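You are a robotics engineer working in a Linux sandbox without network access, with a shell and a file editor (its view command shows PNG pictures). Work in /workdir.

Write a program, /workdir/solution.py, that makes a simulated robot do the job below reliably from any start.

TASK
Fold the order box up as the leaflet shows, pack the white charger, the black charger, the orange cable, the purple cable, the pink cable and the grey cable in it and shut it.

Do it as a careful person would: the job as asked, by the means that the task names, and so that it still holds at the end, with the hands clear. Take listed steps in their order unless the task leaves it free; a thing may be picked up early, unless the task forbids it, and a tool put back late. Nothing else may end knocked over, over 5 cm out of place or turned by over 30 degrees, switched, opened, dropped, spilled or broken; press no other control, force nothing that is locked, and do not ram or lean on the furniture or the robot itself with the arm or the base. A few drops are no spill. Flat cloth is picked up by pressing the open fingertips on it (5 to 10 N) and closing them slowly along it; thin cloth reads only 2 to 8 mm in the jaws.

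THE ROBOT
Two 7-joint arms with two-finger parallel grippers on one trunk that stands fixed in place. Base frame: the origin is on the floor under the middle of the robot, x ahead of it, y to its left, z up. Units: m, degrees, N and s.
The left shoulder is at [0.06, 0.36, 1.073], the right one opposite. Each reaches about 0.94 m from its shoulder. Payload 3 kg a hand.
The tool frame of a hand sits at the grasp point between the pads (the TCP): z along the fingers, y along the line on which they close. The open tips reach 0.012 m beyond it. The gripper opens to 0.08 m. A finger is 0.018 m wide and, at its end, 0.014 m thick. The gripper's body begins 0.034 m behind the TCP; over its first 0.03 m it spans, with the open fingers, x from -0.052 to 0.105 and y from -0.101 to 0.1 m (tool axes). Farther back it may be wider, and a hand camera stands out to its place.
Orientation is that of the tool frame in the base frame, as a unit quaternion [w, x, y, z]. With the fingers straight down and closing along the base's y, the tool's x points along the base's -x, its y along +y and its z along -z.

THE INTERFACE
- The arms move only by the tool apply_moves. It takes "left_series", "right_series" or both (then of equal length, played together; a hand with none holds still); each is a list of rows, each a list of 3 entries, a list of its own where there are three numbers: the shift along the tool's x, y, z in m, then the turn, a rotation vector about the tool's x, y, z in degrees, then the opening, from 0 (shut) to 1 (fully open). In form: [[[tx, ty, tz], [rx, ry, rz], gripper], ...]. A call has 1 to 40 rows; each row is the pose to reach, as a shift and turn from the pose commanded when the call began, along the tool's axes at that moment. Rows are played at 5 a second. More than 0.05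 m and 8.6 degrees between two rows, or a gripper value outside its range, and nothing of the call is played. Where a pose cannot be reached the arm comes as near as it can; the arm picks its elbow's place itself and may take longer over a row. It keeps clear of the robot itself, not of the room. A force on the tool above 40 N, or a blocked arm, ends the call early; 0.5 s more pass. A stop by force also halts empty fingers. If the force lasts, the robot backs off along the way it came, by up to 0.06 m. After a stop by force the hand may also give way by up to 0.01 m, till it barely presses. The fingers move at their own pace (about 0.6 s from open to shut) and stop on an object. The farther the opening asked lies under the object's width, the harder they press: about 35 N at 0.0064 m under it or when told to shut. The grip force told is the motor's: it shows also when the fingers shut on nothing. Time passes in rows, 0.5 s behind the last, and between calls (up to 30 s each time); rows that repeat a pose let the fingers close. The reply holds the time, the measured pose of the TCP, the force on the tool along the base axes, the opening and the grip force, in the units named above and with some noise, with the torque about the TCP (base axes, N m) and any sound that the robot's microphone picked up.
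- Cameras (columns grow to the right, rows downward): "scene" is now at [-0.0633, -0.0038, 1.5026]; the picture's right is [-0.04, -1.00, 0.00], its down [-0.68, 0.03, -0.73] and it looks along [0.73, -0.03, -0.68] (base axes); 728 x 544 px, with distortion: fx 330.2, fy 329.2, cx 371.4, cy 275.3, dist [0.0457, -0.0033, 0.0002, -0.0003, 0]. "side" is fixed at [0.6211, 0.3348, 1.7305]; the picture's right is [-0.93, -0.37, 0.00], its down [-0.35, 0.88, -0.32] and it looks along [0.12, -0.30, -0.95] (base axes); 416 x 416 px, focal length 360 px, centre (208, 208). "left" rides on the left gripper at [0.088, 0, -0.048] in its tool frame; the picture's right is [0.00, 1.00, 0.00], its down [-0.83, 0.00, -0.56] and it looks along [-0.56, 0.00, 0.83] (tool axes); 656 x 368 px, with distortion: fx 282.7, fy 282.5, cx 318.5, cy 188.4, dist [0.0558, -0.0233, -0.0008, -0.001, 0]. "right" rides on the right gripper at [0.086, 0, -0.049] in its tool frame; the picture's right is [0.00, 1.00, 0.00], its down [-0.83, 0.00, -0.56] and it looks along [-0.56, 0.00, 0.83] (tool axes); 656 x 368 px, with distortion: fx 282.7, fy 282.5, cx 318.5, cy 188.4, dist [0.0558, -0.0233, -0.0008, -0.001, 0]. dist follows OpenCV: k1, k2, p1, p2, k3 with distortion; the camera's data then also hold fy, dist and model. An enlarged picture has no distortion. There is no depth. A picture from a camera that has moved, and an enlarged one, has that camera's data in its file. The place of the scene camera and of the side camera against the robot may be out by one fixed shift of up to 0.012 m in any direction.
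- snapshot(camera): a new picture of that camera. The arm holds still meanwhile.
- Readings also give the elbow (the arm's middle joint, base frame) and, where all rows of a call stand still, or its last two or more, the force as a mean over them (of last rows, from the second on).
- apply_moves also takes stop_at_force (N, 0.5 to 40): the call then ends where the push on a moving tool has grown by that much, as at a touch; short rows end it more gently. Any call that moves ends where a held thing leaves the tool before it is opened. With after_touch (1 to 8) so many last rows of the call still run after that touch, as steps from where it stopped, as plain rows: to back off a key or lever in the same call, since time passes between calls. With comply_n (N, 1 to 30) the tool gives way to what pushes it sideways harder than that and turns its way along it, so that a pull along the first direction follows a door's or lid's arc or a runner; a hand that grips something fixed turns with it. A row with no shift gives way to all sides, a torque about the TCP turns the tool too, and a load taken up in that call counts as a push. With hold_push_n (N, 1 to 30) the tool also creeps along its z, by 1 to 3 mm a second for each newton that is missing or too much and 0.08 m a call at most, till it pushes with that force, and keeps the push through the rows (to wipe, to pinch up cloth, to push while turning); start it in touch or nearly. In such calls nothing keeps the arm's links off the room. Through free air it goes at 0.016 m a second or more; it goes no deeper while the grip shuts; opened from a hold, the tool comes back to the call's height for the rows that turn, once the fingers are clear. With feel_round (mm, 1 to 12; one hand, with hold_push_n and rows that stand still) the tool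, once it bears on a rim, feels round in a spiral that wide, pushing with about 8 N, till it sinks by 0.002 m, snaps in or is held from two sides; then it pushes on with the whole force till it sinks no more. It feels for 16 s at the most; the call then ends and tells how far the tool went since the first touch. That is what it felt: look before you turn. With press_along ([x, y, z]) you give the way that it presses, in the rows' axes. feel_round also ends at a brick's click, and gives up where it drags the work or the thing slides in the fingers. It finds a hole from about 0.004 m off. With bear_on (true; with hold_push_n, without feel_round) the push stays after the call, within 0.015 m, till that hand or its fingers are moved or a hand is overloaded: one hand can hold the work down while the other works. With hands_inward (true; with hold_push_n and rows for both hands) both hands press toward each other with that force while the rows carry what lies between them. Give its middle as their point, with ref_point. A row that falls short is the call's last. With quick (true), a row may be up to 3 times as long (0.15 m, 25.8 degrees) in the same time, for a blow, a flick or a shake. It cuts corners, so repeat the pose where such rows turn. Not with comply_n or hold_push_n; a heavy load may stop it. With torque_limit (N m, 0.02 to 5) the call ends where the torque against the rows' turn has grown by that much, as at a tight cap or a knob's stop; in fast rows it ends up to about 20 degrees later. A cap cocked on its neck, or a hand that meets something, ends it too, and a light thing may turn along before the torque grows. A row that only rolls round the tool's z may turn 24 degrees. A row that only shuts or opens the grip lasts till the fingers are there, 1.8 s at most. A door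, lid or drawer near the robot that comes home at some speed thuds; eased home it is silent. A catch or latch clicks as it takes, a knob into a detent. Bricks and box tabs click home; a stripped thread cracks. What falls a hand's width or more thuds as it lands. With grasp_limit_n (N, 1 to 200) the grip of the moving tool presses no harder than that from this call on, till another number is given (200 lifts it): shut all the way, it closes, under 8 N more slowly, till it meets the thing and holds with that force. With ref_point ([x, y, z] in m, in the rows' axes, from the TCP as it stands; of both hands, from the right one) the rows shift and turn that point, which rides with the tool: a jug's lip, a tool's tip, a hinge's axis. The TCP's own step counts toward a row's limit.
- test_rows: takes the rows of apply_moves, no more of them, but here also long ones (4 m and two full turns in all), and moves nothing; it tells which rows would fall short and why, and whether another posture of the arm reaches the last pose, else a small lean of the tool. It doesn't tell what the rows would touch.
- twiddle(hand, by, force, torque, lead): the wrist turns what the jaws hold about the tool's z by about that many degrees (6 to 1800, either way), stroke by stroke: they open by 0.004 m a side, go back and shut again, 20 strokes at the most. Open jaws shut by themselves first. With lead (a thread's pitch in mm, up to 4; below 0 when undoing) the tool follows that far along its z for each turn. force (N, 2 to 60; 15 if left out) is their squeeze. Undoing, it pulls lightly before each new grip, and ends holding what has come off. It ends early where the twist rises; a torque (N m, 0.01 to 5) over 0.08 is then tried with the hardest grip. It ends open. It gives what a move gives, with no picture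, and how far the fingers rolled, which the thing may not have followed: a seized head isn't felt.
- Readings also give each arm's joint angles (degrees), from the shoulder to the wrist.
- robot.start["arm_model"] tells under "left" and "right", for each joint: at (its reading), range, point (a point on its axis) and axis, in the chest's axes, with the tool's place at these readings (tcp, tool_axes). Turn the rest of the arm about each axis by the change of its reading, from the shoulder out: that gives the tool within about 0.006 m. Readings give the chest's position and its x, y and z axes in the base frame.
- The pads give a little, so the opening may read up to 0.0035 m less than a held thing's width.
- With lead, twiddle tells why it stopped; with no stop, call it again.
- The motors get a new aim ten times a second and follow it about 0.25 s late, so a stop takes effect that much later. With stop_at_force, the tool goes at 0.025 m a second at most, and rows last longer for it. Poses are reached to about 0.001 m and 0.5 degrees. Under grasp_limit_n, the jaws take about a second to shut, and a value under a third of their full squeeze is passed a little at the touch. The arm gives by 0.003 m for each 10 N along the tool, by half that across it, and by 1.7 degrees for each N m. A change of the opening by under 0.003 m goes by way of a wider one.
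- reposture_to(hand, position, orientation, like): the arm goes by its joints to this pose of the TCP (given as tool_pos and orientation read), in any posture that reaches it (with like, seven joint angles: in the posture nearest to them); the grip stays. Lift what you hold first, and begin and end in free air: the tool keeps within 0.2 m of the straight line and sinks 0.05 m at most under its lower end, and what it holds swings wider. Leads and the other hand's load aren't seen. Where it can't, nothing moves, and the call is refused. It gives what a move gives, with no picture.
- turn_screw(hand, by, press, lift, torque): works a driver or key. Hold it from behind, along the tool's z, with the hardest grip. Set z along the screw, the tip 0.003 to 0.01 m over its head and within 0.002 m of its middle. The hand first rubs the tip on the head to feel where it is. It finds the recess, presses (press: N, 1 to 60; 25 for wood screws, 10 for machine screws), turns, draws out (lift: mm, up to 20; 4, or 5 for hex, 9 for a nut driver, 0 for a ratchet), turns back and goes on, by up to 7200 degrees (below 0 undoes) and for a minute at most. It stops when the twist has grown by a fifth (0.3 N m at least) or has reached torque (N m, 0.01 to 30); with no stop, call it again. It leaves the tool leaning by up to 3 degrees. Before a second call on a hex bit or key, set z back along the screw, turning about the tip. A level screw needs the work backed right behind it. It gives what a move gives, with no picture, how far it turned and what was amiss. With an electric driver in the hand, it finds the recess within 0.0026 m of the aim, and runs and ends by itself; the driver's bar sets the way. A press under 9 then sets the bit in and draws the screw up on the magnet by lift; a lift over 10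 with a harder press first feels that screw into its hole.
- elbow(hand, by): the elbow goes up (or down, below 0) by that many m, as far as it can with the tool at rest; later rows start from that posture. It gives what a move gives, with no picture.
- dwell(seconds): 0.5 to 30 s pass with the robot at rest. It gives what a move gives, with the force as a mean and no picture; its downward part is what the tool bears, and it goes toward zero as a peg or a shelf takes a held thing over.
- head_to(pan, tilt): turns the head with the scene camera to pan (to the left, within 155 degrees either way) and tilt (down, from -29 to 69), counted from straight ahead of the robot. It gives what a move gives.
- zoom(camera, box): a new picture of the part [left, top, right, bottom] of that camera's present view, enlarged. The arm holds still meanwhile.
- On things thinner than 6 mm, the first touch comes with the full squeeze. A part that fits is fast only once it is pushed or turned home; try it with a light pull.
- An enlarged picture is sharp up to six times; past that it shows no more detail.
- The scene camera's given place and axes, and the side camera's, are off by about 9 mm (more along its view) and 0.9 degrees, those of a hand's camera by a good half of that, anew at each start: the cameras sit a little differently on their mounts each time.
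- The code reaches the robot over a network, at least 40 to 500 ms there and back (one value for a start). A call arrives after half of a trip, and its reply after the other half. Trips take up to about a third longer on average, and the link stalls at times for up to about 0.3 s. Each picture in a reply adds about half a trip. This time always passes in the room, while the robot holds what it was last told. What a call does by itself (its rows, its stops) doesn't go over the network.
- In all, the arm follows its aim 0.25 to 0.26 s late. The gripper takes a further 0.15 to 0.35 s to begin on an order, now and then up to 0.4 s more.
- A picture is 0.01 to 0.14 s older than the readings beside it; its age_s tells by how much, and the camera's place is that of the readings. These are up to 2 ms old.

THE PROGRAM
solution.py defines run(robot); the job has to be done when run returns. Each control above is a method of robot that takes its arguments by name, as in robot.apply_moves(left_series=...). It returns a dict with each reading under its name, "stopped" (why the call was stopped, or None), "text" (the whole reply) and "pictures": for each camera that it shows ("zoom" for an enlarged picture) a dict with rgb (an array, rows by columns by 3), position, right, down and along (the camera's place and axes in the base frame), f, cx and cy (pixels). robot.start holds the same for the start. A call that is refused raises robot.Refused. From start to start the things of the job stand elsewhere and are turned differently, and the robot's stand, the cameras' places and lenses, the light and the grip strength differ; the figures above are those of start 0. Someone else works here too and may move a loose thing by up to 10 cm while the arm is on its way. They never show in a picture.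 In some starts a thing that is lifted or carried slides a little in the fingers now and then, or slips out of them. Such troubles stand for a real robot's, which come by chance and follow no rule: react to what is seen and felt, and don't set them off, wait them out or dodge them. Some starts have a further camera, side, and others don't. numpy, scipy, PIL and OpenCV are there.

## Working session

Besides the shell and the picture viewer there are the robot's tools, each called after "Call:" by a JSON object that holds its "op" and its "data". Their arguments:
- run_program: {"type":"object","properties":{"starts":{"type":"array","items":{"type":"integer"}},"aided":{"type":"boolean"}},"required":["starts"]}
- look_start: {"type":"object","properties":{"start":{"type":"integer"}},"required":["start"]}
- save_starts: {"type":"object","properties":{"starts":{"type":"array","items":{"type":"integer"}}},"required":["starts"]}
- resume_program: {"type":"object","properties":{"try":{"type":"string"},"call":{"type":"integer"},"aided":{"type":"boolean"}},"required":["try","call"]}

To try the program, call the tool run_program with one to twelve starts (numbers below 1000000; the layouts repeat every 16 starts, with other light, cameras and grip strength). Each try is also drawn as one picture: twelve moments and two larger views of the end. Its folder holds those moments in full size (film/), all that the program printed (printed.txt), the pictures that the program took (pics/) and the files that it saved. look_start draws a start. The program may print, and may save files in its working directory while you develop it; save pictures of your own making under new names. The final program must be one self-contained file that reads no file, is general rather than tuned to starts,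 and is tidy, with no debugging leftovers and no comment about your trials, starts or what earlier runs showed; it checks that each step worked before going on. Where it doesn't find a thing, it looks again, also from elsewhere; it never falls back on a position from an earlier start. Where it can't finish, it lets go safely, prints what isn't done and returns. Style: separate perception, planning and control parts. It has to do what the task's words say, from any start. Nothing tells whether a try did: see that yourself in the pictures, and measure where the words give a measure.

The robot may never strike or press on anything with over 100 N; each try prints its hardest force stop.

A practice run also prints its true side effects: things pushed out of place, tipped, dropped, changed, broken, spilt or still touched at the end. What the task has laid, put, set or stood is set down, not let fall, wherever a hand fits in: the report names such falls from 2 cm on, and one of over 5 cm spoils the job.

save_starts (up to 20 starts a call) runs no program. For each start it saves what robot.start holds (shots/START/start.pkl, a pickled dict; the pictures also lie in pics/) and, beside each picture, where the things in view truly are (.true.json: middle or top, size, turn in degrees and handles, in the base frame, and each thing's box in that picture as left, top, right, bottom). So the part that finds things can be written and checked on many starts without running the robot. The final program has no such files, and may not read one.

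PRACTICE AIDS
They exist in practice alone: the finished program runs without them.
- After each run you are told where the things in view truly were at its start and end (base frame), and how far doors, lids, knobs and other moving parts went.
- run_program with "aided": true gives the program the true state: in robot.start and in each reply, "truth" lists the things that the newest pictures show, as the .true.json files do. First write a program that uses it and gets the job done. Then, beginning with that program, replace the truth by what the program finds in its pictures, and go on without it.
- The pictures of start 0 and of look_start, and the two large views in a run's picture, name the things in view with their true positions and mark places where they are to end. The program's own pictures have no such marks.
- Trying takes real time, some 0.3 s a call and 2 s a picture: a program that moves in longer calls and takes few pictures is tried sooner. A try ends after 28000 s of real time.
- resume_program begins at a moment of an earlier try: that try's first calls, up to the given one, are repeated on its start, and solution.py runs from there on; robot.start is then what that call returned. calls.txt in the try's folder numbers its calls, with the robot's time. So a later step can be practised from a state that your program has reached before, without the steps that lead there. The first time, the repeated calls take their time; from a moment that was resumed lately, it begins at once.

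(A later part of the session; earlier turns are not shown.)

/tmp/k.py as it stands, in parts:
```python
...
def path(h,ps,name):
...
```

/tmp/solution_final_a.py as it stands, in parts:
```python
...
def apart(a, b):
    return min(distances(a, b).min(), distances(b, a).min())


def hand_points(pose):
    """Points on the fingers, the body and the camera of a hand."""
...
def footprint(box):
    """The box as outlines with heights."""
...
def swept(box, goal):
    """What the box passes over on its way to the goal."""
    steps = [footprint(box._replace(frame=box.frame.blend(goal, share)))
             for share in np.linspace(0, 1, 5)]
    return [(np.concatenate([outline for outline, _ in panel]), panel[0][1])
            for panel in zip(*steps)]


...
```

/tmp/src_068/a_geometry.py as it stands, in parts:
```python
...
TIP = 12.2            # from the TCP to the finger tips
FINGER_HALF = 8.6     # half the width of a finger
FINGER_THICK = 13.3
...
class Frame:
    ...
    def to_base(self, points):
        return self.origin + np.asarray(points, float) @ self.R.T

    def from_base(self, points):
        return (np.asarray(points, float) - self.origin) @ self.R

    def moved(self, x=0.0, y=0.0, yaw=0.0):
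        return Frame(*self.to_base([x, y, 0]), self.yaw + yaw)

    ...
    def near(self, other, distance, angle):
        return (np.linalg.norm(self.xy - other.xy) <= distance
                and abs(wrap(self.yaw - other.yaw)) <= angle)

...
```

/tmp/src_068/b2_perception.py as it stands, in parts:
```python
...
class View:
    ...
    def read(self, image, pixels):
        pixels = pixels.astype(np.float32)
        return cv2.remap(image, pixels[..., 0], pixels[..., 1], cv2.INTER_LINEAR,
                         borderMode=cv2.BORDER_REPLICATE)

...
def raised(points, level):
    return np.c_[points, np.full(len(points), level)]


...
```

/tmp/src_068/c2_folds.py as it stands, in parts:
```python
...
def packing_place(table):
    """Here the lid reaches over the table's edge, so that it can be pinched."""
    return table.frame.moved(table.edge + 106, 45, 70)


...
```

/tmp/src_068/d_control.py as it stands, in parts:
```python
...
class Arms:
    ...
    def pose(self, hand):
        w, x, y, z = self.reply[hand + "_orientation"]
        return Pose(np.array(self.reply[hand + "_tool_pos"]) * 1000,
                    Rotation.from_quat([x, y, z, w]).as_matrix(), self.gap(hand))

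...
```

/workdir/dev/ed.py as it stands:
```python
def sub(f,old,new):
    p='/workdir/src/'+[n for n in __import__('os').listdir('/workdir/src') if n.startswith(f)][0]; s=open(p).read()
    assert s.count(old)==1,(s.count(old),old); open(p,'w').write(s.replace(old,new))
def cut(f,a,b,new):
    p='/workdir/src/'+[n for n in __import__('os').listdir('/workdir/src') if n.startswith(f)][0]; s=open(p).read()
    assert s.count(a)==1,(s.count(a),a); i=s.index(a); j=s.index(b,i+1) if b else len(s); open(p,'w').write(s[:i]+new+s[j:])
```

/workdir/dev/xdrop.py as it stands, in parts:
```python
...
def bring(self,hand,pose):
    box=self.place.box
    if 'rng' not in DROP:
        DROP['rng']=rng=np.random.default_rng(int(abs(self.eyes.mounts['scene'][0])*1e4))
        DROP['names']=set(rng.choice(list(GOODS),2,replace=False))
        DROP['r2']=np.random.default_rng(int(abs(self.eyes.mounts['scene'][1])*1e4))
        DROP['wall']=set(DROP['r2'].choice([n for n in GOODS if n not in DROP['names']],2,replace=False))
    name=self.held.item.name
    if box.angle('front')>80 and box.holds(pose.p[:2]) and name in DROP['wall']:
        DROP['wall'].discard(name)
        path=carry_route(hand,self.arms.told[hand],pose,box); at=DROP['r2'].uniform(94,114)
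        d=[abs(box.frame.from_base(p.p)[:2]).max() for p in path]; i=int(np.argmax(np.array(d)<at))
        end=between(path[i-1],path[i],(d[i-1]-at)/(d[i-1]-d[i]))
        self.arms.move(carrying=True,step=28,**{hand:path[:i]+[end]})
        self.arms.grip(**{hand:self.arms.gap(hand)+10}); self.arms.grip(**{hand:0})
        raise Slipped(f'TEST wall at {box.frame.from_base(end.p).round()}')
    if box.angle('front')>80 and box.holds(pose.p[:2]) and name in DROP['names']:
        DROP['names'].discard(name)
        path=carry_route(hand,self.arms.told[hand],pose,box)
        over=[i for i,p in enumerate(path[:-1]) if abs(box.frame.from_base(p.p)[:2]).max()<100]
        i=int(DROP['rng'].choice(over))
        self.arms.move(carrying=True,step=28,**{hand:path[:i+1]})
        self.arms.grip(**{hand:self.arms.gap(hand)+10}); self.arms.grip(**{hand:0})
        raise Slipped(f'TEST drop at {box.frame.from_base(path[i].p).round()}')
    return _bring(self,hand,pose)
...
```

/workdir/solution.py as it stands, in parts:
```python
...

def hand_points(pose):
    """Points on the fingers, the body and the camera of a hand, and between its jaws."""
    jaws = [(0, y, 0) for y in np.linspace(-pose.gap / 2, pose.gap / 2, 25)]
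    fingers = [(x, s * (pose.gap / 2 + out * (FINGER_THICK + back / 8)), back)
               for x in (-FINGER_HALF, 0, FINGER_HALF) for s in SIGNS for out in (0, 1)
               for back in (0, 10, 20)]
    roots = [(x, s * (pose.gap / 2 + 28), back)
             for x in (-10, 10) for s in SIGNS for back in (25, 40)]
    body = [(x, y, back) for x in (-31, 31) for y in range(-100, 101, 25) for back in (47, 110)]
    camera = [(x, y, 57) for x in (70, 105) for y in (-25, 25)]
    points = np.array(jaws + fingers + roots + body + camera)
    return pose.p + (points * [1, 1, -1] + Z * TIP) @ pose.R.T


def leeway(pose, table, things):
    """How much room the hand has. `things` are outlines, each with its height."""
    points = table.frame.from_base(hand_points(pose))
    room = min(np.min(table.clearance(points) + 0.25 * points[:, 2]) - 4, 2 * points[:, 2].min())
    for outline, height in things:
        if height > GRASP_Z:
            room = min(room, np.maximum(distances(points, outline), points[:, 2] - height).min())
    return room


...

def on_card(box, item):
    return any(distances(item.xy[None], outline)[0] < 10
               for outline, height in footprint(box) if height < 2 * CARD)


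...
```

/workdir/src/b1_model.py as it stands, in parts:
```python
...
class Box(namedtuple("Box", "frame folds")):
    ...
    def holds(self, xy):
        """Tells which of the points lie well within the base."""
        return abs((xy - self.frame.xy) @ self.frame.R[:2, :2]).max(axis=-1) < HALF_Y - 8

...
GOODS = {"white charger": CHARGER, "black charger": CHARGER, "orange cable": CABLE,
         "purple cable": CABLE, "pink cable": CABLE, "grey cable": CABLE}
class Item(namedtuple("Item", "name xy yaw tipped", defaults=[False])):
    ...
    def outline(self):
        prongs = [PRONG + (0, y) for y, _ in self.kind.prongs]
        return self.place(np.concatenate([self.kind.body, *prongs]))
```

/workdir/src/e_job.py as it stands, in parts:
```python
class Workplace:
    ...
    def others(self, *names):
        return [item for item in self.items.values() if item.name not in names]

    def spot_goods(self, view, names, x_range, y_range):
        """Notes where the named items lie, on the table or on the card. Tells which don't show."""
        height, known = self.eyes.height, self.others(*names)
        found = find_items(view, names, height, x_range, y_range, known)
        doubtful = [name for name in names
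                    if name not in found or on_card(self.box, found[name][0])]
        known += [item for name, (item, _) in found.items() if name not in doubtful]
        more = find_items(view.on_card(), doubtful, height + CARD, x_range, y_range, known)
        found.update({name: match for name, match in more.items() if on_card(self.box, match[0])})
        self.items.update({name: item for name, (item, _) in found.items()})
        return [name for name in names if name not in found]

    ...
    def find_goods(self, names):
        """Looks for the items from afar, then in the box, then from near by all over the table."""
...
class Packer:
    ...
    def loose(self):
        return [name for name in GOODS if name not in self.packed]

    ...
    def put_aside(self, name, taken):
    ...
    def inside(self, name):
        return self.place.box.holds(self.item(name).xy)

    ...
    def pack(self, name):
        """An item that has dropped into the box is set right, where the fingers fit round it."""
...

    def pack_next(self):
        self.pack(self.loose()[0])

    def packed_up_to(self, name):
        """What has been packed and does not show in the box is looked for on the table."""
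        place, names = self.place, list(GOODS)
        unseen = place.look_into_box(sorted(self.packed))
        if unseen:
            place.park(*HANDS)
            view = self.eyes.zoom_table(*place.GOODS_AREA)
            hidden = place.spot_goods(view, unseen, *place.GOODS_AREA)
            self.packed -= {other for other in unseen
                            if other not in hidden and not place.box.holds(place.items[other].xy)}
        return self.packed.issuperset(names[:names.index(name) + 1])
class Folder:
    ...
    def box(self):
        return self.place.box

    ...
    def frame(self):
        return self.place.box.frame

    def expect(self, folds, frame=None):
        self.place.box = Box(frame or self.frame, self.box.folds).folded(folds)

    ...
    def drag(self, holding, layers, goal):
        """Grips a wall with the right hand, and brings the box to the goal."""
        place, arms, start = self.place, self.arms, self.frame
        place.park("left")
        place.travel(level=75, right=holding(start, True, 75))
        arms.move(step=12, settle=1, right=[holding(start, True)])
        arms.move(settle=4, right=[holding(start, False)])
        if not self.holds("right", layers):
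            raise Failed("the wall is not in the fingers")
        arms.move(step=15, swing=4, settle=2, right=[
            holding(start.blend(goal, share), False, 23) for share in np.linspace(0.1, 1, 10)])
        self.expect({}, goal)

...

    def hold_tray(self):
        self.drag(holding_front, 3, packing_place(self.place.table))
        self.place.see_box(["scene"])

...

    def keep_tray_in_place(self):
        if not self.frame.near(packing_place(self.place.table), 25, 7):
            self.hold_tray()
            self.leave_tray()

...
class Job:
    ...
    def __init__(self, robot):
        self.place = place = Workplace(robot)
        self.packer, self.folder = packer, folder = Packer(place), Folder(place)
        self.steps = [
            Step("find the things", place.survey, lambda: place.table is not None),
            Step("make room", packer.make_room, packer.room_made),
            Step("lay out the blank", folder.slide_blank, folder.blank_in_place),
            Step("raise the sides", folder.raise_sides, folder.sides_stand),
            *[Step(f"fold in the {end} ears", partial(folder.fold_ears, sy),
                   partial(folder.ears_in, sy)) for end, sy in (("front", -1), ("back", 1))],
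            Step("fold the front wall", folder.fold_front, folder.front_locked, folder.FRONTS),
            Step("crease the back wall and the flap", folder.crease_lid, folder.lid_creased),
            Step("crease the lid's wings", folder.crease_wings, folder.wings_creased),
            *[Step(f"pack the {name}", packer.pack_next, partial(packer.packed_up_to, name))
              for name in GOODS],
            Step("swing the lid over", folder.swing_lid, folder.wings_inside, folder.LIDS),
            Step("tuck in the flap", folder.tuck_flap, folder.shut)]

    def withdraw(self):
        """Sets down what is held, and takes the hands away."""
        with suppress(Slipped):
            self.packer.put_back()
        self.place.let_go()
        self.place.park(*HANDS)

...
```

Call:
{"op": "run_program", "data": {"starts": [216,218,220,222,223], "aided": true}}

```text
start 216: the program ran to its end; ended at 1613 s after 388 calls; force stops 0; side effects: none; picture: runs/069_start216/film.png
truly, at the start (base frame, m): order box middle [0.739, 0.256, 0.741], turned 6.0 degrees; white charger middle [0.845, -0.028, 0.752], turned -156.0 degrees; order box inside top [0.738, 0.258, 0.743], turned 6.0 degrees; black charger middle [0.852, -0.122, 0.752], turned 28.0 degrees; orange cable middle [0.593, 0.049, 0.749], turned -165.0 degrees; purple cable middle [0.633, -0.176, 0.749], turned -63.0 degrees; pink cable middle [0.649, -0.044, 0.749], turned 163.0 degrees; grey cable middle [0.745, -0.242, 0.749], turned 165.0 degrees; order box left side middle [0.623, 0.243, 0.741], turned to 0.0 degrees (shut 90.0, open 0.0); order box left front ear middle [0.635, 0.132, 0.741], turned to -0.0 degrees (shut 90.0, open 0.0); order box left back ear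 middle [0.611, 0.354, 0.741], turned to 0.0 degrees (shut 90.0, open 0.0); order box front wall middle [0.751, 0.145, 0.741], turned to -0.0 degrees (shut 90.0, open 0.0); order box wall top middle [0.754, 0.117, 0.741], turned to -0.0 degrees (shut 90.0, open 0.0); order box inner wall middle [0.757, 0.089, 0.741], turned to -0.0 degrees (shut 90.0, open 0.0); order box back wall middle [0.726, 0.367, 0.741], turned to -0.0 degrees (shut 90.0, open 0.0); order box left lid wing middle [0.608, 0.465, 0.741], turned to 0.0 degrees (shut 90.0, open 0.0)
truly, at the end (base frame, m): order box middle [0.643, 0.049, 0.741], turned 71.0 degrees; white charger middle [0.73, -0.049, 0.769], turned 37.0 degrees; order box inside top [0.642, 0.05, 0.743], turned 71.0 degrees; black charger middle [0.804, -0.319, 0.752], turned 15.0 degrees; orange cable middle [0.586, -0.307, 0.749], turned 113.0 degrees; purple cable middle [0.629, -0.273, 0.749], turned -47.0 degrees; pink cable middle [0.698, -0.285, 0.749], turned 116.0 degrees; grey cable middle [0.768, -0.261, 0.749], turned 163.0 degrees
truly, parts that move: order box left side turns from 90 (shut) to 0 (open) degrees: 0 at the start, -0.1 to 88.8 on the way, 88.7 at the end; order box left front ear turns from 90 (shut) to 0 (open) degrees: -0 at the start, -0.7 to 137.5 on the way, 89.6 at the end; order box left back ear turns from 90 (shut) to 0 (open) degrees: 0 at the start, -0.6 to 128.3 on the way, 90.8 at the end; order box front wall turns from 90 (shut) to 0 (open) degrees: -0 at the start, -0 to 90.3 on the way, 89.6 at the end; order box wall top turns from 90 (shut) to 0 (open) degrees: -0 at the start, -0.2 to 81.2 on the way, 77.7 at the end; order box inner wall turns from 90 (shut) to 0 (open) degrees: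 -0 at the start, -0 to 115.7 on the way, 101.2 at the end; order box back wall turns from 90 (shut) to 0 (open) degrees: -0 at the start, -0.6 to 29.5 on the way, 29.4 at the end; order box left lid wing turns from 90 (shut) to 0 (open) degrees: 0 at the start, 0 to 50.2 on the way, 50.2 at the end
Trouble while trying to pack the white charger: TEST wall at [-100.  -99.   82.].
Trouble while trying to pack the white charger: the white charger is not to be seen.
Trouble while trying to pack the white charger: the white charger is not to be seen.
Trouble while trying to pack the white charger: the white charger is not to be seen.
Trouble while trying to pack the white charger: the white charger is not to be seen.
Trouble while trying to pack the white charger: the white charger is not to be seen.
Trouble while trying to pack the white charger: the white charger is not to be seen.
Trouble while trying to pack the white charger: the white charger is not to be seen.
Not done: pack the white charger; pack the black charger; pack the orange cable; pack the purple cable; pack t

start 218: the program ran to its end; ended at 851 s after 342 calls; force stops 1, the hardest at 40 N; side effects: none; picture: runs/069_start218/film.png
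truly, at the start (base frame, m): order box middle [0.681, -0.045, 0.741], turned 0.0 degrees; white charger middle [0.688, -0.299, 0.752], turned 118.0 degrees; order box inside top [0.681, -0.043, 0.743], turned 0.0 degrees; black charger middle [0.863, -0.127, 0.752], turned -135.0 degrees; orange cable middle [0.602, -0.295, 0.749], turned -178.0 degrees; purple cable middle [0.838, -0.322, 0.749], turned 174.0 degrees; pink cable middle [0.866, -0.239, 0.749], turned -148.0 degrees; grey cable middle [0.668, -0.451, 0.749], turned 83.0 degrees; order box left back ear middle [0.564, 0.066, 0.741], turned to 0.0 degrees (shut 90.0, open 0.0); order box left side middle [0.564, -0.045, 0.741], turned to 0.0 degrees (shut 90.0, open 0.0); order box left lid wing middle [0.573, 0.176, 0.741], turned to 0.0 degrees (shut 90.0, open 0.0); order box left front ear middle [0.565, -0.158, 0.741], turned to -0.0 degrees (shut 90.0, open 0.0); order box back wall middle [0.68, 0.067, 0.741], turned to -0.0 degrees (shut 90.0, open 0.0); order box inner wall middle [0.682, -0.213, 0.741], turned to -0.0 degrees (shut 90.0, open 0.0); order box lid middle [0.68, 0.173, 0.741], turned to 0.0 degrees (shut 90.0, open 0.0); order box wall top middle [0.682, -0.185, 0.741], turned to -0.0 degrees (shut 90.0, open 0.0)
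truly, at the end (base frame, m): order box middle [0.682, 0.034, 0.741], turned 71.0 degrees; white charger middle [0.732, 0.071, 0.755], turned 162.0 degrees; order box inside top [0.68, 0.034, 0.743], turned 71.0 degrees; black charger middle [0.66, 0.103, 0.755], turned 162.0 degrees; orange cable middle [0.693, -0.042, 0.752], turned 155.0 degrees; purple cable middle [0.622, -0.01, 0.752], turned 160.0 degrees; pink cable middle [0.713, 0.011, 0.752], turned 162.0 degrees; grey cable middle [0.641, 0.045, 0.756], turned 162.0 degrees
truly, parts that move: order box left back ear turns from 90 (shut) to 0 (open) degrees: 0 at the start, -1.4 to 132.3 on the way, 90.3 at the end; order box left side turns from 90 (shut) to 0 (open) degrees: 0 at the start, -0.1 to 89.5 on the way, 89.5 at the end; order box left lid wing turns from 90 (shut) to 0 (open) degrees: 0 at the start, -0.8 to 94.7 on the way, 87.9 at the end; order box left front ear turns from 90 (shut) to 0 (open) degrees: -0 at the start, -1.4 to 133.3 on the way, 89.6 at the end; order box back wall turns from 90 (shut) to 0 (open) degrees: -0 at the start, -0.5 to 90.5 on the way, 90.3 at the end; order box inner wall turns from 90 (shut) to 0 (open) degrees: -0 at the start, -0 to 109.4 on the way, 100.3 at the end; order box lid turns from 90 (shut) to 0 (open) degrees: 0 at the start, 0 to 92 on the way, 92 at the end; order box wall top turns from 90 (shut) to 0 (open) degrees: -0 at the start, -0.2 to 81.1 on the way, 78.7 at the end
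Trouble while trying to pack the white charger: TEST drop at [ -3. -53.  82.].
Trouble while trying to pack the black charger: TEST drop at [-13.  -2.  82.].
Trouble while trying to pack the orange cable: TEST wall at [-106.  -41.   82.].
Trouble while trying to pack the grey cable: TEST wall at [-109.   -9.   82.].
The box is folded, packed and shut.

start 220: the program ran to its end; ended at 757 s after 298 calls; force stops 0; side effects: ob charger1 was dropped, not set down; black charger was let fall 6 cm into its place; picture: runs/069_start220/film.png
truly, at the start (base frame, m): order box middle [0.716, 0.138, 0.741], turned -11.0 degrees; white charger middle [0.743, -0.122, 0.752], turned 16.0 degrees; order box inside top [0.716, 0.139, 0.743], turned -11.0 degrees; black charger middle [0.644, -0.263, 0.752], turned 28.0 degrees; orange cable middle [0.723, -0.342, 0.749], turned -127.0 degrees; purple cable middle [0.923, -0.193, 0.749], turned -92.0 degrees; pink cable middle [0.848, -0.086, 0.749], turned -160.0 degrees; grey cable middle [0.65, -0.171, 0.749], turned -129.0 degrees; order box left front ear middle [0.58, 0.048, 0.741], turned to -0.0 degrees (shut 90.0, open 0.0); order box left side middle [0.601, 0.159, 0.741], turned to 0.0 degrees (shut 90.0, open 0.0); order box front wall middle [0.695, 0.028, 0.741], turned to -0.0 degrees (shut 90.0, open 0.0); order box wall top middle [0.69, 0.0, 0.741], turned to -0.0 degrees (shut 90.0, open 0.0); order box inner wall middle [0.685, -0.028, 0.741], turned to -0.0 degrees (shut 90.0, open 0.0); order box left back ear middle [0.621, 0.268, 0.741], turned to 0.0 degrees (shut 90.0, open 0.0); order box back wall middle [0.736, 0.247, 0.741], turned to -0.0 degrees (shut 90.0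, open 0.0); order box right front ear middle [0.81, 0.006, 0.741], turned to -0.0 degrees (shut 90.0, open 0.0)
truly, at the end (base frame, m): order box middle [0.644, 0.051, 0.741], turned 71.0 degrees; white charger middle [0.684, 0.075, 0.755], turned 161.0 degrees; order box inside top [0.642, 0.052, 0.743], turned 71.0 degrees; black charger middle [0.662, -0.077, 0.752], turned -10.0 degrees; orange cable middle [0.723, -0.342, 0.749], turned -127.0 degrees; purple cable middle [0.795, -0.403, 0.749], turned -131.0 degrees; pink cable middle [0.795, -0.332, 0.749], turned -127.0 degrees; grey cable middle [0.712, -0.272, 0.749], turned -115.0 degrees
truly, parts that move: order box left front ear turns from 90 (shut) to 0 (open) degrees: -0 at the start, -2.1 to 132.9 on the way, 89.6 at the end; order box left side turns from 90 (shut) to 0 (open) degrees: 0 at the start, -0.1 to 91 on the way, 91 at the end; order box front wall turns from 90 (shut) to 0 (open) degrees: -0 at the start, -0 to 90.1 on the way, 89.6 at the end; order box wall top turns from 90 (shut) to 0 (open) degrees: -0 at the start, -0.2 to 80 on the way, 76.9 at the end; order box inner wall turns from 90 (shut) to 0 (open) degrees: -0 at the start, -0 to 111.7 on the way, 102 at the end; order box left back ear turns from 90 (shut) to 0 (open) degrees: 0 at the start, -2.1 to 133.3 on the way, 90 at the end; order box back wall turns from 90 (shut) to 0 (open) degrees: -0 at the start, -0.8 to 30.7 on the way, 29 at the end; order box right front ear turns from 90 (shut) to 0 (open) degrees: -0 at the start, -5.6 to 118.8 on the way, 89.6 at the end
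Trouble while trying to pack the white charger: TEST drop at [-60. -93.  82.].
Trouble while trying to pack the black charger: TEST wall at [-104.  -10.   82.].
Trouble while trying to pack the black charger: the fingers met something above the black charger.
Trouble while trying to pack the black charger: the fingers met something above the black charger.
Trouble while trying to pack the black charger: the fingers met something above the black charger.
Trouble while trying to pack the black charger: the fingers met something above the black charger.
Trouble while trying to pack the black charger: the fingers met something above the black charger.
Trouble while trying to pack the black charger: the fingers met something above the black charger.
Trouble while trying to pack the black charger: the fingers met something above the black charger.
Not done: pack the black charger; pack the orange cable; pack the purple cable; pack the pink cable; pack the

start 222: the program ran to its end; ended at 1535 s after 523 calls; force stops 0; side effects: ob charger0 was dropped, not set down; ob lead3 was dropped, not set down; white charger was let fall 5 cm into its place; grey cable was let fall 6 cm into its place; picture: runs/069_start222/film.png
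truly, at the start (base frame, m): order box middle [0.689, 0.154, 0.741], turned 26.0 degrees; white charger middle [0.901, -0.146, 0.752], turned -48.0 degrees; order box inside top [0.688, 0.156, 0.743], turned 26.0 degrees; black charger middle [0.646, -0.146, 0.752], turned -139.0 degrees; orange cable middle [0.798, -0.096, 0.749], turned -156.0 degrees; purple cable middle [0.71, -0.232, 0.749], turned -53.0 degrees; pink cable middle [0.835, -0.251, 0.749], turned -173.0 degrees; grey cable middle [0.875, -0.031, 0.749], turned -66.0 degrees; order box left back ear middle [0.536, 0.203, 0.741], turned to 0.0 degrees (shut 90.0, open 0.0); order box left side middle [0.584, 0.103, 0.741], turned to 0.0 degrees (shut 90.0, open 0.0); order box back wall middle [0.64, 0.255, 0.741], turned to -0.0 degrees (shut 90.0, open 0.0); order box left lid wing middle [0.496, 0.307, 0.741], turned to 0.0 degrees (shut 90.0, open 0.0); order box left front ear middle [0.634, 0.002, 0.741], turned to -0.0 degrees (shut 90.0, open 0.0); order box lid middle [0.593, 0.351, 0.741], turned to -0.0 degrees (shut 90.0, open 0.0); order box front wall middle [0.738, 0.054, 0.741], turned to -0.0 degrees (shut 90.0, open 0.0); small blue t-shirt middle [0.787, -0.568, 0.762], its own corners (two of the hem, then the upper outer ends) [[0.736, -0.575, 0.745], [0.755, -0.566, 0.742], [0.825, -0.625, 0.741], [0.703, -0.49, 0.741]], the middle of its top edge [0.835, -0.524, 0.742], 23% lying open
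truly, at the end (base frame, m): order box middle [0.643, 0.053, 0.741], turned 73.0 degrees; white charger middle [0.693, 0.113, 0.755], turned -15.0 degrees; order box inside top [0.641, 0.053, 0.743], turned 73.0 degrees; black charger middle [0.619, 0.127, 0.76], turned 164.0 degrees; orange cable middle [0.657, 0.003, 0.756], turned 163.0 degrees; purple cable middle [0.584, 0.011, 0.752], turned -18.0 degrees; pink cable middle [0.675, 0.056, 0.752], turned 165.0 degrees; grey cable middle [0.663, -0.063, 0.753], turned 165.0 degrees
truly, parts that move: order box left back ear turns from 90 (shut) to 0 (open) degrees: 0 at the start, -2.6 to 132.4 on the way, 89.8 at the end; order box left side turns from 90 (shut) to 0 (open) degrees: 0 at the start, -0.1 to 89.5 on the way, 89.5 at the end; order box back wall turns from 90 (shut) to 0 (open) degrees: -0 at the start, -1 to 30.4 on the way, 28.5 at the end; order box left lid wing turns from 90 (shut) to 0 (open) degrees: 0 at the start, -0.1 to 50.2 on the way, 50.1 at the end; order box left front ear turns from 90 (shut) to 0 (open) degrees: -0 at the start, -2.6 to 132 on the way, 89.6 at the end; order box lid turns from 90 (shut) to 0 (open) degrees: -0 at the start, -0 to 4 on the way, 2.7 at the end; order box front wall turns from 90 (shut) to 0 (open) degrees: -0 at the start, -0.2 to 90.2 on the way, 89.6 at the end; order box lid flap turns from 90 (shut) to 0 (open) degrees: 0 at the start, -0.2 to 62.3 on the way, 57.5 at the end
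Trouble while trying to pack the white charger: TEST drop at [ 34. -24.  82.].
Trouble while trying to pack the black charger: TEST wall at [-99. -26.  82.].
Trouble while trying to pack the black charger: the fingers met something above the black charger.
Trouble while trying to pack the black charger: the fingers met something above the black charger.
Trouble while trying to pack the orange cable: TEST wall at [-100.  -78.   82.].
Trouble while trying to pack the grey cable: TEST drop at [-98. -42.  82.].
Trouble while trying to pack the grey cable: the grey cable is not to be seen.
Trouble while trying to pack the grey cable: the grey cable is not to be seen.
Trouble while trying to pack the grey cable: the grey cable is not to be seen.
Trouble while trying to pack the grey cable: the grey cable is not to be seen.
Trouble while trying to pack the grey cable: the grey cable is not to be seen.
Trouble while trying to pack the grey cable: the grey cable is not to be seen.
Trouble while trying to pack the grey cable: the grey cable is not to be seen.
Not done: pack the grey cable; swing the lid over; tuck in the flap.

start 223: the program ran to its end; ended at 1143 s after 417 calls; force stops 0; side effects: ob charger0 was dropped, not set down; ob lead1 was dropped, not set down; white charger was let fall 6 cm into its place; purple cable was let fall 6 cm into its place; picture: runs/069_start223/film.png
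truly, at the start (base frame, m): order box middle [0.673, 0.236, 0.741], turned -3.0 degrees; white charger middle [0.658, -0.037, 0.752], turned -133.0 degrees; order box inside top [0.673, 0.238, 0.743], turned -3.0 degrees; black charger middle [0.706, -0.199, 0.752], turned 160.0 degrees; orange cable middle [0.619, -0.123, 0.749], turned 150.0 degrees; purple cable middle [0.578, -0.016, 0.749], turned 82.0 degrees; pink cable middle [0.86, -0.05, 0.749], turned -108.0 degrees; grey cable middle [0.736, -0.054, 0.749], turned -68.0 degrees; order box left back ear middle [0.562, 0.353, 0.741], turned to 0.0 degrees (shut 90.0, open 0.0); order box left side middle [0.556, 0.241, 0.741], turned to 0.0 degrees (shut 90.0, open 0.0); order box back wall middle [0.678, 0.348, 0.741], turned to -0.0 degrees (shut 90.0, open 0.0); order box left lid wing middle [0.577, 0.462, 0.741], turned to 0.0 degrees (shut 90.0, open 0.0); order box left front ear middle [0.551, 0.129, 0.741], turned to -0.0 degrees (shut 90.0, open 0.0); order box lid middle [0.683, 0.454, 0.741], turned to 0.0 degrees (shut 90.0, open 0.0); order box front wall middle [0.668, 0.124, 0.741], turned to -0.0 degrees (shut 90.0, open 0.0); order box wall top middle [0.667, 0.096, 0.741], turned to -0.0 degrees (shut 90.0, open 0.0)
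truly, at the end (base frame, m): order box middle [0.642, 0.048, 0.741], turned 71.0 degrees; white charger middle [0.683, 0.073, 0.755], turned 162.0 degrees; order box inside top [0.641, 0.048, 0.743], turned 71.0 degrees; black charger middle [0.611, 0.096, 0.755], turned 162.0 degrees; orange cable middle [0.661, 0.004, 0.752], turned 162.0 degrees; purple cable middle [0.631, -0.07, 0.753], turned 4.0 degrees; pink cable middle [0.671, -0.37, 0.749], turned -127.0 degrees; grey cable middle [0.742, -0.331, 0.749], turned -91.0 degrees
truly, parts that move: order box left back ear turns from 90 (shut) to 0 (open) degrees: 0 at the start, -2.9 to 135.1 on the way, 89.8 at the end; order box left side turns from 90 (shut) to 0 (open) degrees: 0 at the start, -0.2 to 89.4 on the way, 89.4 at the end; order box back wall turns from 90 (shut) to 0 (open) degrees: -0 at the start, -0.7 to 31 on the way, 29.7 at the end; order box left lid wing turns from 90 (shut) to 0 (open) degrees: 0 at the start, -0.1 to 49.6 on the way, 49.6 at the end; order box left front ear turns from 90 (shut) to 0 (open) degrees: -0 at the start, -2.9 to 133.7 on the way, 89.6 at the end; order box lid turns from 90 (shut) to 0 (open) degrees: 0 at the start, 0 to 5.7 on the way, 5.5 at the end; order box front wall turns from 90 (shut) to 0 (open) degrees: -0 at the start, -0.1 to 90.7 on the way, 89.6 at the end; order box wall top turns from 90 (shut) to 0 (open) degrees: -0 at the start, -0.2 to 80.7 on the way, 78.3 at the end
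Trouble while trying to make room: stopped in row 11 (right hand): the held thing left the tool; the commanded
Trouble while trying to pack the white charger: TEST drop at [ 34. -41.  82.].
Trouble while trying to pack the orange cable: TEST wall at [-105.  -42.   82.].
Trouble while trying to pack the purple cable: TEST wall at [-110.  -15.   82.].
Trouble while trying to pack the purple cable: the fingers met something above the purple cable.
Trouble while trying to pack the purple cable: the purple cable is not where it was.
Trouble while trying to pack the purple cable: the purple cable is not where it was.
Trouble while trying to pack the purple cable: the purple cable is not where it was.
Trouble while trying to pack the purple cable: the purple cable is not where it was.
Trouble while trying to pack the purple cable: the purple cable is not where it was.
Trouble while trying to pack the purple cable: the purple cable is not where it was.
Not done: pack the purple cable; pack the pink cable; pack the grey cable; swing the lid over; tuck in the fla
```

```bash
cd /workdir && f(){ sed -E 's/ [A-Z]{2,3}=-?[0-9]+//g' | cut -c1-170; }; grep -B2 "met something" runs/069_start220/log.txt | head -3 | f; grep -B2 "met something" runs/069_start222/log.txt | grep pick| f; grep -B2 "met something" runs/069_start223/log.txt | grep pick| f; grep -B2 -A1 "passed its limit" runs/069_start218/log.txt | f; grep -A3 "TEST drop" runs/069_start223/log.txt | grep -c . ; grep -E "ITEMS|PRINT" runs/069_start223/log.txt | sed -n '/TEST drop/,+5p' | cut -c1-100
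```

```text
230 t596 pick:1696 B643,51,71 | r:-116,-52,64 F0,0,1 g43.7
    !! ["stopped in row 7 (right hand): the force on the tool changed by as much as was asked; the commanded pose now lies on the row's line, as far along as the tool got
PRINT Trouble while trying to pack the black charger: the fingers met something above the black charger.
233 t573 pick:1696 B644,59,73 | r:-126,-8,46 F-1,1,0 g33.3
245 t599 pick:1696 B644,59,73 | r:-125,-8,46 F1,1,0 g33.9
305 t786 pick:1696 B642,48,71 | r:-114,-31,64 F0,-1,1 g40.2
85 t220 fold_ears:1957 B631,45,18 | r:-2,-161,25 F0,0,1 g69.8
86 t221 fold_ears:1958 B631,45,18 | r:-2,-160,17 F0,0,0 g69.8
    !! ['stopped in row 4 (right hand): the force on the tool passed its limit at 40 N (the readings are from after the stop); the commanded pose is now the measured one'
87 t222 fold_ears:1958 B631,46,18 | l:0,182,113 F0,0,0 g69.3 r:-2,-161,16 F-3,-1,10 g69.9
4
PRINT Trouble while trying to pack the white charger: TEST drop at [ 34. -41.  82.].
    ITEMS s  whi:MISS bla:0.64[4. 2.]-2 ora:0.76[3. 1.]0 pur:0.81[4. 1.]-1 pin:0.83[4. 1.]-1 gre:0.8
    ITEMS sC  whi:0.76[5. 1.]1
    ITEMS rC  whi:0.79[4. 0.]1
    ITEMS rC  whi:0.80[ 4. -0.]1
    ITEMS r  bla:0.78[4. 0.]0
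```

```bash
cd /workdir && python3 - <<'E'
import sys; sys.path.insert(0,'dev')
from ed import *
cut('c1','def hand_points(pose):','def leeway','''def hand_points(pose):
    """Points round the fingers, the body and the camera of a hand, too close for card to pass."""
    def ring(half_x, half_y, back, x=0.0):
        xs, ys = (np.linspace(-half, half, int(half / 1.8) + 2) for half in (half_x, half_y))
        half = np.r_[np.c_[xs, np.full_like(xs, half_y)], np.c_[np.full_like(ys, half_x), ys]]
        return raised(np.r_[half, -half] + (x, 0), TIP - back)

    fingers = [ring(FINGER_HALF, pose.gap / 2 + FINGER_THICK + back / 8, back)
               for back in (0, 10, 20)]
    roots = [ring(10, pose.gap / 2 + 28, back) for back in (25, 40)]
    body = [ring(31, 100, 47), ring(31, 100, 110), ring(17.5, 25, 57, x=87.5)]
    return pose.p + np.concatenate(fingers + roots + body) @ pose.R.T


''')
sub('c1','''def on_card(box, item):''','''def against_box(box, item):
    return not box.holds(item.xy) and any(
        apart(item.outline(), outline) < 15 for outline, height in footprint(box) if height > 20)


def on_card(box, item):''')
sub('e_','''    def spot_goods(self''','''    def box_went_to(self, frame):
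        """What lies in the box has gone with it."""
        start = self.box.frame
        for item in self.others():
            if self.box.holds(item.xy):
                xy = frame.to_base(start.from_base([*item.xy, 0]))[:2]
                self.items[item.name] = item._replace(xy=xy, yaw=item.yaw + frame.yaw - start.yaw)
        self.box = self.box._replace(frame=frame)

    def spot_goods(self''')
sub('e_','''for share in np.linspace(0.1, 1, 10)])
        self.expect({}, goal)''','''for share in np.linspace(0.1, 1, 10)])
        place.box_went_to(goal)''')
sub('e_','''    def hold_tray(self):
        self.drag(holding_front, 3, packing_place(self.place.table))''','''    def hold_tray(self, aside=0.0):
        self.drag(holding_front, 3, packing_place(self.place.table).moved(aside))''')
sub('e_','''    def keep_tray_in_place(self):
        if not self.frame.near(packing_place(self.place.table), 25, 7):
            self.hold_tray()''','''    def keep_tray_in_place(self, aside=0.0):
        if not self.frame.near(packing_place(self.place.table).moved(aside), 25, 7):
            self.hold_tray(aside)''')
sub('e_','''    def pack_next(self):
        self.pack(self.loose()[0])

''','''    def hemmed_in(self, name):
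        """Tells whether the box may be hiding the item, or keeping the fingers from it."""
        place = self.place
        return name not in place.items or against_box(place.box, place.items[name])

''')
sub('e_','packer.pack_next, partial','self.pack_next, partial')
sub('e_','''    def withdraw(self):''','''    def pack_next(self):
        """The box is drawn away from an item that has fallen against it."""
        place, packer, name = self.place, self.packer, self.packer.loose()[0]
        if packer.hemmed_in(name):
            self.folder.keep_tray_in_place(aside=60)
            place.find_goods(packer.loose())
        taken = swept(place.box, packing_place(place.table))
        if not (self.folder.tray_in_place() or packer.inside(name)):
            packer.put_aside(name, taken)
        self.folder.keep_tray_in_place()
        packer.pack(name)

    def withdraw(self):''')
sub('e_','''        taken = swept(place.box, packing_place(place.table))
        if not (self.folder.tray_in_place() or packer.inside(name)):
            packer.put_aside(name, taken)''','''        if not (self.folder.tray_in_place() or packer.inside(name)):
            packer.put_aside(name, swept(place.box, packing_place(place.table)))''')
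sub('e_','''    def keep_tray_in_place(self, aside=0.0):
        if not self.frame.near(packing_place(self.place.table).moved(aside), 25, 7):''','''    def tray_in_place(self, aside=0.0):
        return self.frame.near(packing_place(self.place.table).moved(aside), 25, 7)

    def keep_tray_in_place(self, aside=0.0):
        if not self.tray_in_place(aside):''')
s=open('dev/xdrop.py').read()
s=s.replace("rng.choice(list(GOODS),2,","rng.choice(list(GOODS),0,").replace("names']],2,","names']],4,").replace("uniform(94,114)","uniform(100,140)")
open('dev/xdrop.py','w').write(s)
E
awk 'length>100 {print FILENAME": "FNR}' src/*.py; dev/mk x=xdrop
```

```text
(no output)
```

Call:
{"op": "run_program", "data": {"starts": [216,220,222,223], "aided": true}}

```text
start 216: the program ran to its end; ended at 1076 s after 415 calls; force stops 0; side effects: none; picture: runs/070_start216/film.png
truly, at the start (base frame, m): order box middle [0.739, 0.256, 0.741], turned 6.0 degrees; white charger middle [0.845, -0.028, 0.752], turned -156.0 degrees; order box inside top [0.738, 0.258, 0.743], turned 6.0 degrees; black charger middle [0.852, -0.122, 0.752], turned 28.0 degrees; orange cable middle [0.593, 0.049, 0.749], turned -165.0 degrees; purple cable middle [0.633, -0.176, 0.749], turned -63.0 degrees; pink cable middle [0.649, -0.044, 0.749], turned 163.0 degrees; grey cable middle [0.745, -0.242, 0.749], turned 165.0 degrees; order box left side middle [0.623, 0.243, 0.741], turned to 0.0 degrees (shut 90.0, open 0.0); order box left front ear middle [0.635, 0.132, 0.741], turned to -0.0 degrees (shut 90.0, open 0.0); order box left back ear middle [0.611, 0.354, 0.741], turned to 0.0 degrees (shut 90.0, open 0.0); order box front wall middle [0.751, 0.145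, 0.741], turned to -0.0 degrees (shut 90.0, open 0.0); order box wall top middle [0.754, 0.117, 0.741], turned to -0.0 degrees (shut 90.0, open 0.0); order box inner wall middle [0.757, 0.089, 0.741], turned to -0.0 degrees (shut 90.0, open 0.0); order box back wall middle [0.726, 0.367, 0.741], turned to -0.0 degrees (shut 90.0, open 0.0); order box left lid wing middle [0.608, 0.465, 0.741], turned to 0.0 degrees (shut 90.0, open 0.0)
truly, at the end (base frame, m): order box middle [0.681, 0.031, 0.741], turned 68.0 degrees; white charger middle [0.732, 0.076, 0.755], turned 159.0 degrees; order box inside top [0.68, 0.032, 0.743], turned 68.0 degrees; black charger middle [0.662, 0.103, 0.755], turned -20.0 degrees; orange cable middle [0.697, -0.039, 0.752], turned 160.0 degrees; purple cable middle [0.621, -0.01, 0.752], turned -21.0 degrees; pink cable middle [0.716, 0.015, 0.752], turned 160.0 degrees; grey cable middle [0.643, 0.045, 0.752], turned 159.0 degrees
truly, parts that move: order box left side turns from 90 (shut) to 0 (open) degrees: 0 at the start, -0.2 to 89.4 on the way, 89.4 at the end; order box left front ear turns from 90 (shut) to 0 (open) degrees: -0 at the start, -0.7 to 133.4 on the way, 89.6 at the end; order box left back ear turns from 90 (shut) to 0 (open) degrees: 0 at the start, -0.7 to 131.3 on the way, 89.8 at the end; order box front wall turns from 90 (shut) to 0 (open) degrees: -0 at the start, -0 to 90.5 on the way, 89.7 at the end; order box wall top turns from 90 (shut) to 0 (open) degrees: -0 at the start, -0.2 to 80.1 on the way, 73.9 at the end; order box inner wall turns from 90 (shut) to 0 (open) degrees: -0 at the start, -0 to 115.2 on the way, 105 at the end; order box back wall turns from 90 (shut) to 0 (open) degrees: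 -0 at the start, -0.9 to 90.5 on the way, 90.3 at the end; order box left lid wing turns from 90 (shut) to 0 (open) degrees: 0 at the start, 0 to 103.6 on the way, 87.9 at the end
Trouble while trying to pack the white charger: TEST wall at [-122. -104.   82.].
Trouble while trying to pack the black charger: TEST wall at [-128. -110.   82.].
Trouble while trying to pack the pink cable: TEST wall at [-115.  -82.   82.].
Trouble while trying to pack the grey cable: TEST wall at [-140. -104.   81.].
The box is folded, packed and shut.

start 220: the program ran to its end; ended at 1032 s after 416 calls; force stops 0; side effects: none; picture: runs/070_start220/film.png
truly, at the start (base frame, m): order box middle [0.716, 0.138, 0.741], turned -11.0 degrees; white charger middle [0.743, -0.122, 0.752], turned 16.0 degrees; order box inside top [0.716, 0.139, 0.743], turned -11.0 degrees; black charger middle [0.644, -0.263, 0.752], turned 28.0 degrees; orange cable middle [0.723, -0.342, 0.749], turned -127.0 degrees; purple cable middle [0.923, -0.193, 0.749], turned -92.0 degrees; pink cable middle [0.848, -0.086, 0.749], turned -160.0 degrees; grey cable middle [0.65, -0.171, 0.749], turned -129.0 degrees; order box left front ear middle [0.58, 0.048, 0.741], turned to -0.0 degrees (shut 90.0, open 0.0); order box left side middle [0.601, 0.159, 0.741], turned to 0.0 degrees (shut 90.0, open 0.0); order box front wall middle [0.695, 0.028, 0.741], turned to -0.0 degrees (shut 90.0, open 0.0); order box wall top middle [0.69, 0.0, 0.741], turned to -0.0 degrees (shut 90.0, open 0.0); order box inner wall middle [0.685, -0.028, 0.741], turned to -0.0 degrees (shut 90.0, open 0.0); order box left back ear middle [0.621, 0.268, 0.741], turned to 0.0 degrees (shut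 90.0, open 0.0); order box back wall middle [0.736, 0.247, 0.741], turned to -0.0 degrees (shut 90.0, open 0.0); order box right front ear middle [0.81, 0.006, 0.741], turned to -0.0 degrees (shut 90.0, open 0.0)
truly, at the end (base frame, m): order box middle [0.676, 0.034, 0.741], turned 68.0 degrees; white charger middle [0.735, 0.073, 0.755], turned -22.0 degrees; order box inside top [0.675, 0.034, 0.743], turned 68.0 degrees; black charger middle [0.662, 0.103, 0.755], turned 158.0 degrees; orange cable middle [0.693, -0.031, 0.752], turned 148.0 degrees; purple cable middle [0.616, -0.009, 0.752], turned -24.0 degrees; pink cable middle [0.708, 0.025, 0.752], turned 159.0 degrees; grey cable middle [0.638, 0.045, 0.752], turned 158.0 degrees
truly, parts that move: order box left front ear turns from 90 (shut) to 0 (open) degrees: -0 at the start, -3.5 to 132.3 on the way, 89.6 at the end; order box left side turns from 90 (shut) to 0 (open) degrees: 0 at the start, -0.1 to 89.5 on the way, 89.5 at the end; order box front wall turns from 90 (shut) to 0 (open) degrees: -0 at the start, -0 to 90.7 on the way, 89.6 at the end; order box wall top turns from 90 (shut) to 0 (open) degrees: -0 at the start, -0.2 to 80.1 on the way, 75.5 at the end; order box inner wall turns from 90 (shut) to 0 (open) degrees: -0 at the start, -0 to 111.8 on the way, 103.4 at the end; order box left back ear turns from 90 (shut) to 0 (open) degrees: 0 at the start, -3.5 to 135.2 on the way, 89.8 at the end; order box back wall turns from 90 (shut) to 0 (open) degrees: -0 at the start, -0.5 to 90.5 on the way, 90.1 at the end; order box right front ear turns from 90 (shut) to 0 (open) degrees: -0 at the start, -4.1 to 120.4 on the way, 89.6 at the end
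Trouble while trying to pack the white charger: the white charger is not in the fingers.
Trouble while trying to pack the black charger: TEST wall at [-117.  -18.   82.].
Trouble while trying to pack the orange cable: TEST wall at [-126.  -83.   82.].
Trouble while trying to pack the purple cable: TEST wall at [-104.  -25.   82.].
Trouble while trying to pack the pink cable: TEST wall at [-107. -111.   82.].
The box is folded, packed and shut.

start 222: the program ran to its end; ended at 869 s after 309 calls; force stops 0; side effects: ob charger0 was dropped, not set down; white charger was let fall 5 cm into its place; picture: runs/070_start222/film.png
truly, at the start (base frame, m): order box middle [0.689, 0.154, 0.741], turned 26.0 degrees; white charger middle [0.901, -0.146, 0.752], turned -48.0 degrees; order box inside top [0.688, 0.156, 0.743], turned 26.0 degrees; black charger middle [0.646, -0.146, 0.752], turned -139.0 degrees; orange cable middle [0.798, -0.096, 0.749], turned -156.0 degrees; purple cable middle [0.71, -0.232, 0.749], turned -53.0 degrees; pink cable middle [0.835, -0.251, 0.749], turned -173.0 degrees; grey cable middle [0.875, -0.031, 0.749], turned -66.0 degrees; order box left back ear middle [0.536, 0.203, 0.741], turned to 0.0 degrees (shut 90.0, open 0.0); order box left side middle [0.584, 0.103, 0.741], turned to 0.0 degrees (shut 90.0, open 0.0); order box back wall middle [0.64, 0.255, 0.741], turned to -0.0 degrees (shut 90.0, open 0.0); order box left lid wing middle [0.496, 0.307, 0.741], turned to 0.0 degrees (shut 90.0, open 0.0); order box left front ear middle [0.634, 0.002, 0.741], turned to -0.0 degrees (shut 90.0, open 0.0); order box lid middle [0.593, 0.351, 0.741], turned to -0.0 degrees (shut 90.0, open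 0.0); order box front wall middle [0.738, 0.054, 0.741], turned to -0.0 degrees (shut 90.0, open 0.0); small blue t-shirt middle [0.787, -0.568, 0.762], its own corners (two of the hem, then the upper outer ends) [[0.736, -0.575, 0.745], [0.755, -0.566, 0.742], [0.825, -0.625, 0.741], [0.703, -0.49, 0.741]], the middle of its top edge [0.835, -0.524, 0.742], 23% lying open
truly, at the end (base frame, m): order box middle [0.641, 0.049, 0.741], turned 71.0 degrees; white charger middle [0.66, -0.186, 0.757], turned 35.0 degrees; order box inside top [0.639, 0.05, 0.743], turned 71.0 degrees; black charger middle [0.643, -0.262, 0.752], turned -173.0 degrees; orange cable middle [0.795, -0.32, 0.749], turned -173.0 degrees; purple cable middle [0.726, -0.273, 0.749], turned -58.0 degrees; pink cable middle [0.835, -0.251, 0.749], turned -173.0 degrees; grey cable middle [0.795, -0.379, 0.749], turned -139.0 degrees
truly, parts that move: order box left back ear turns from 90 (shut) to 0 (open) degrees: 0 at the start, -2.7 to 130.1 on the way, 89.2 at the end; order box left side turns from 90 (shut) to 0 (open) degrees: 0 at the start, -0.1 to 88.8 on the way, 88.7 at the end; order box back wall turns from 90 (shut) to 0 (open) degrees: -0 at the start, -0.7 to 29.2 on the way, 29 at the end; order box left lid wing turns from 90 (shut) to 0 (open) degrees: 0 at the start, -0.1 to 50.5 on the way, 50.5 at the end; order box left front ear turns from 90 (shut) to 0 (open) degrees: -0 at the start, -2.7 to 133.6 on the way, 89.6 at the end; order box lid turns from 90 (shut) to 0 (open) degrees: -0 at the start, -0 to 3.5 on the way, 1.7 at the end; order box front wall turns from 90 (shut) to 0 (open) degrees: -0 at the start, -0.1 to 90.3 on the way, 89.6 at the end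; order box lid flap turns from 90 (shut) to 0 (open) degrees: 0 at the start, 0 to 62.5 on the way, 57.6 at the end
Trouble while trying to pack the white charger: TEST wall at [-102.  -85.   82.].
Trouble while trying to pack the white charger: the white charger is not where it was.
Trouble while trying to pack the white charger: the white charger is not where it was.
Trouble while trying to pack the white charger: the white charger is not where it was.
Trouble while trying to pack the white charger: the white charger is not where it was.
Trouble while trying to pack the white charger: the white charger is not where it was.
Trouble while trying to pack the white charger: the white charger is not where it was.
Trouble while trying to pack the white charger: the white charger is not where it was.
Not done: pack the white charger; pack the black charger; pack the orange cable; pack the purple cable; pack t

start 223: the program ran to its end; ended at 1334 s after 472 calls; force stops 0; side effects: none; picture: runs/070_start223/film.png
truly, at the start (base frame, m): order box middle [0.673, 0.236, 0.741], turned -3.0 degrees; white charger middle [0.658, -0.037, 0.752], turned -133.0 degrees; order box inside top [0.673, 0.238, 0.743], turned -3.0 degrees; black charger middle [0.706, -0.199, 0.752], turned 160.0 degrees; orange cable middle [0.619, -0.123, 0.749], turned 150.0 degrees; purple cable middle [0.578, -0.016, 0.749], turned 82.0 degrees; pink cable middle [0.86, -0.05, 0.749], turned -108.0 degrees; grey cable middle [0.736, -0.054, 0.749], turned -68.0 degrees; order box left back ear middle [0.562, 0.353, 0.741], turned to 0.0 degrees (shut 90.0, open 0.0); order box left side middle [0.556, 0.241, 0.741], turned to 0.0 degrees (shut 90.0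, open 0.0); order box back wall middle [0.678, 0.348, 0.741], turned to -0.0 degrees (shut 90.0, open 0.0); order box left lid wing middle [0.577, 0.462, 0.741], turned to 0.0 degrees (shut 90.0, open 0.0); order box left front ear middle [0.551, 0.129, 0.741], turned to -0.0 degrees (shut 90.0, open 0.0); order box lid middle [0.683, 0.454, 0.741], turned to 0.0 degrees (shut 90.0, open 0.0); order box front wall middle [0.668, 0.124, 0.741], turned to -0.0 degrees (shut 90.0, open 0.0); order box wall top middle [0.667, 0.096, 0.741], turned to -0.0 degrees (shut 90.0, open 0.0)
truly, at the end (base frame, m): order box middle [0.689, 0.034, 0.741], turned 69.0 degrees; white charger middle [0.742, 0.088, 0.76], turned 162.0 degrees; order box inside top [0.687, 0.035, 0.743], turned 69.0 degrees; black charger middle [0.668, 0.108, 0.755], turned 162.0 degrees; orange cable middle [0.705, -0.028, 0.752], turned 160.0 degrees; purple cable middle [0.629, -0.005, 0.752], turned -20.0 degrees; pink cable middle [0.725, 0.026, 0.752], turned 161.0 degrees; grey cable middle [0.649, 0.049, 0.756], turned 161.0 degrees
truly, parts that move: order box left back ear turns from 90 (shut) to 0 (open) degrees: 0 at the start, -1.9 to 132.1 on the way, 89.8 at the end; order box left side turns from 90 (shut) to 0 (open) degrees: 0 at the start, -0.1 to 89.3 on the way, 89.3 at the end; order box back wall turns from 90 (shut) to 0 (open) degrees: -0 at the start, -1.1 to 90.5 on the way, 90.3 at the end; order box left lid wing turns from 90 (shut) to 0 (open) degrees: 0 at the start, 0 to 104.5 on the way, 87.8 at the end; order box left front ear turns from 90 (shut) to 0 (open) degrees: -0 at the start, -1.8 to 133.6 on the way, 89.6 at the end; order box lid turns from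 90 (shut) to 0 (open) degrees: 0 at the start, 0 to 90.8 on the way, 90.8 at the end; order box front wall turns from 90 (shut) to 0 (open) degrees: -0 at the start, -0.1 to 90.5 on the way, 89.6 at the end; order box wall top turns from 90 (shut) to 0 (open) degrees: -0 at the start, -0.2 to 80 on the way, 76.8 at the end
Trouble while trying to pack the white charger: TEST wall at [-103.  -62.   82.].
Trouble while trying to pack the white charger: stopped in row 16 (right hand): the held thing left the tool; 
Trouble while trying to pack the black charger: TEST wall at [-110. -100.   82.].
Trouble while trying to pack the purple cable: TEST wall at [-108.  -12.   82.].
Trouble while trying to pack the grey cable: TEST wall at [-137.  -59.   82.].
Trouble while trying to tuck in the flap: it found no way there; nothing moved.
The box is folded, packed and shut.
```

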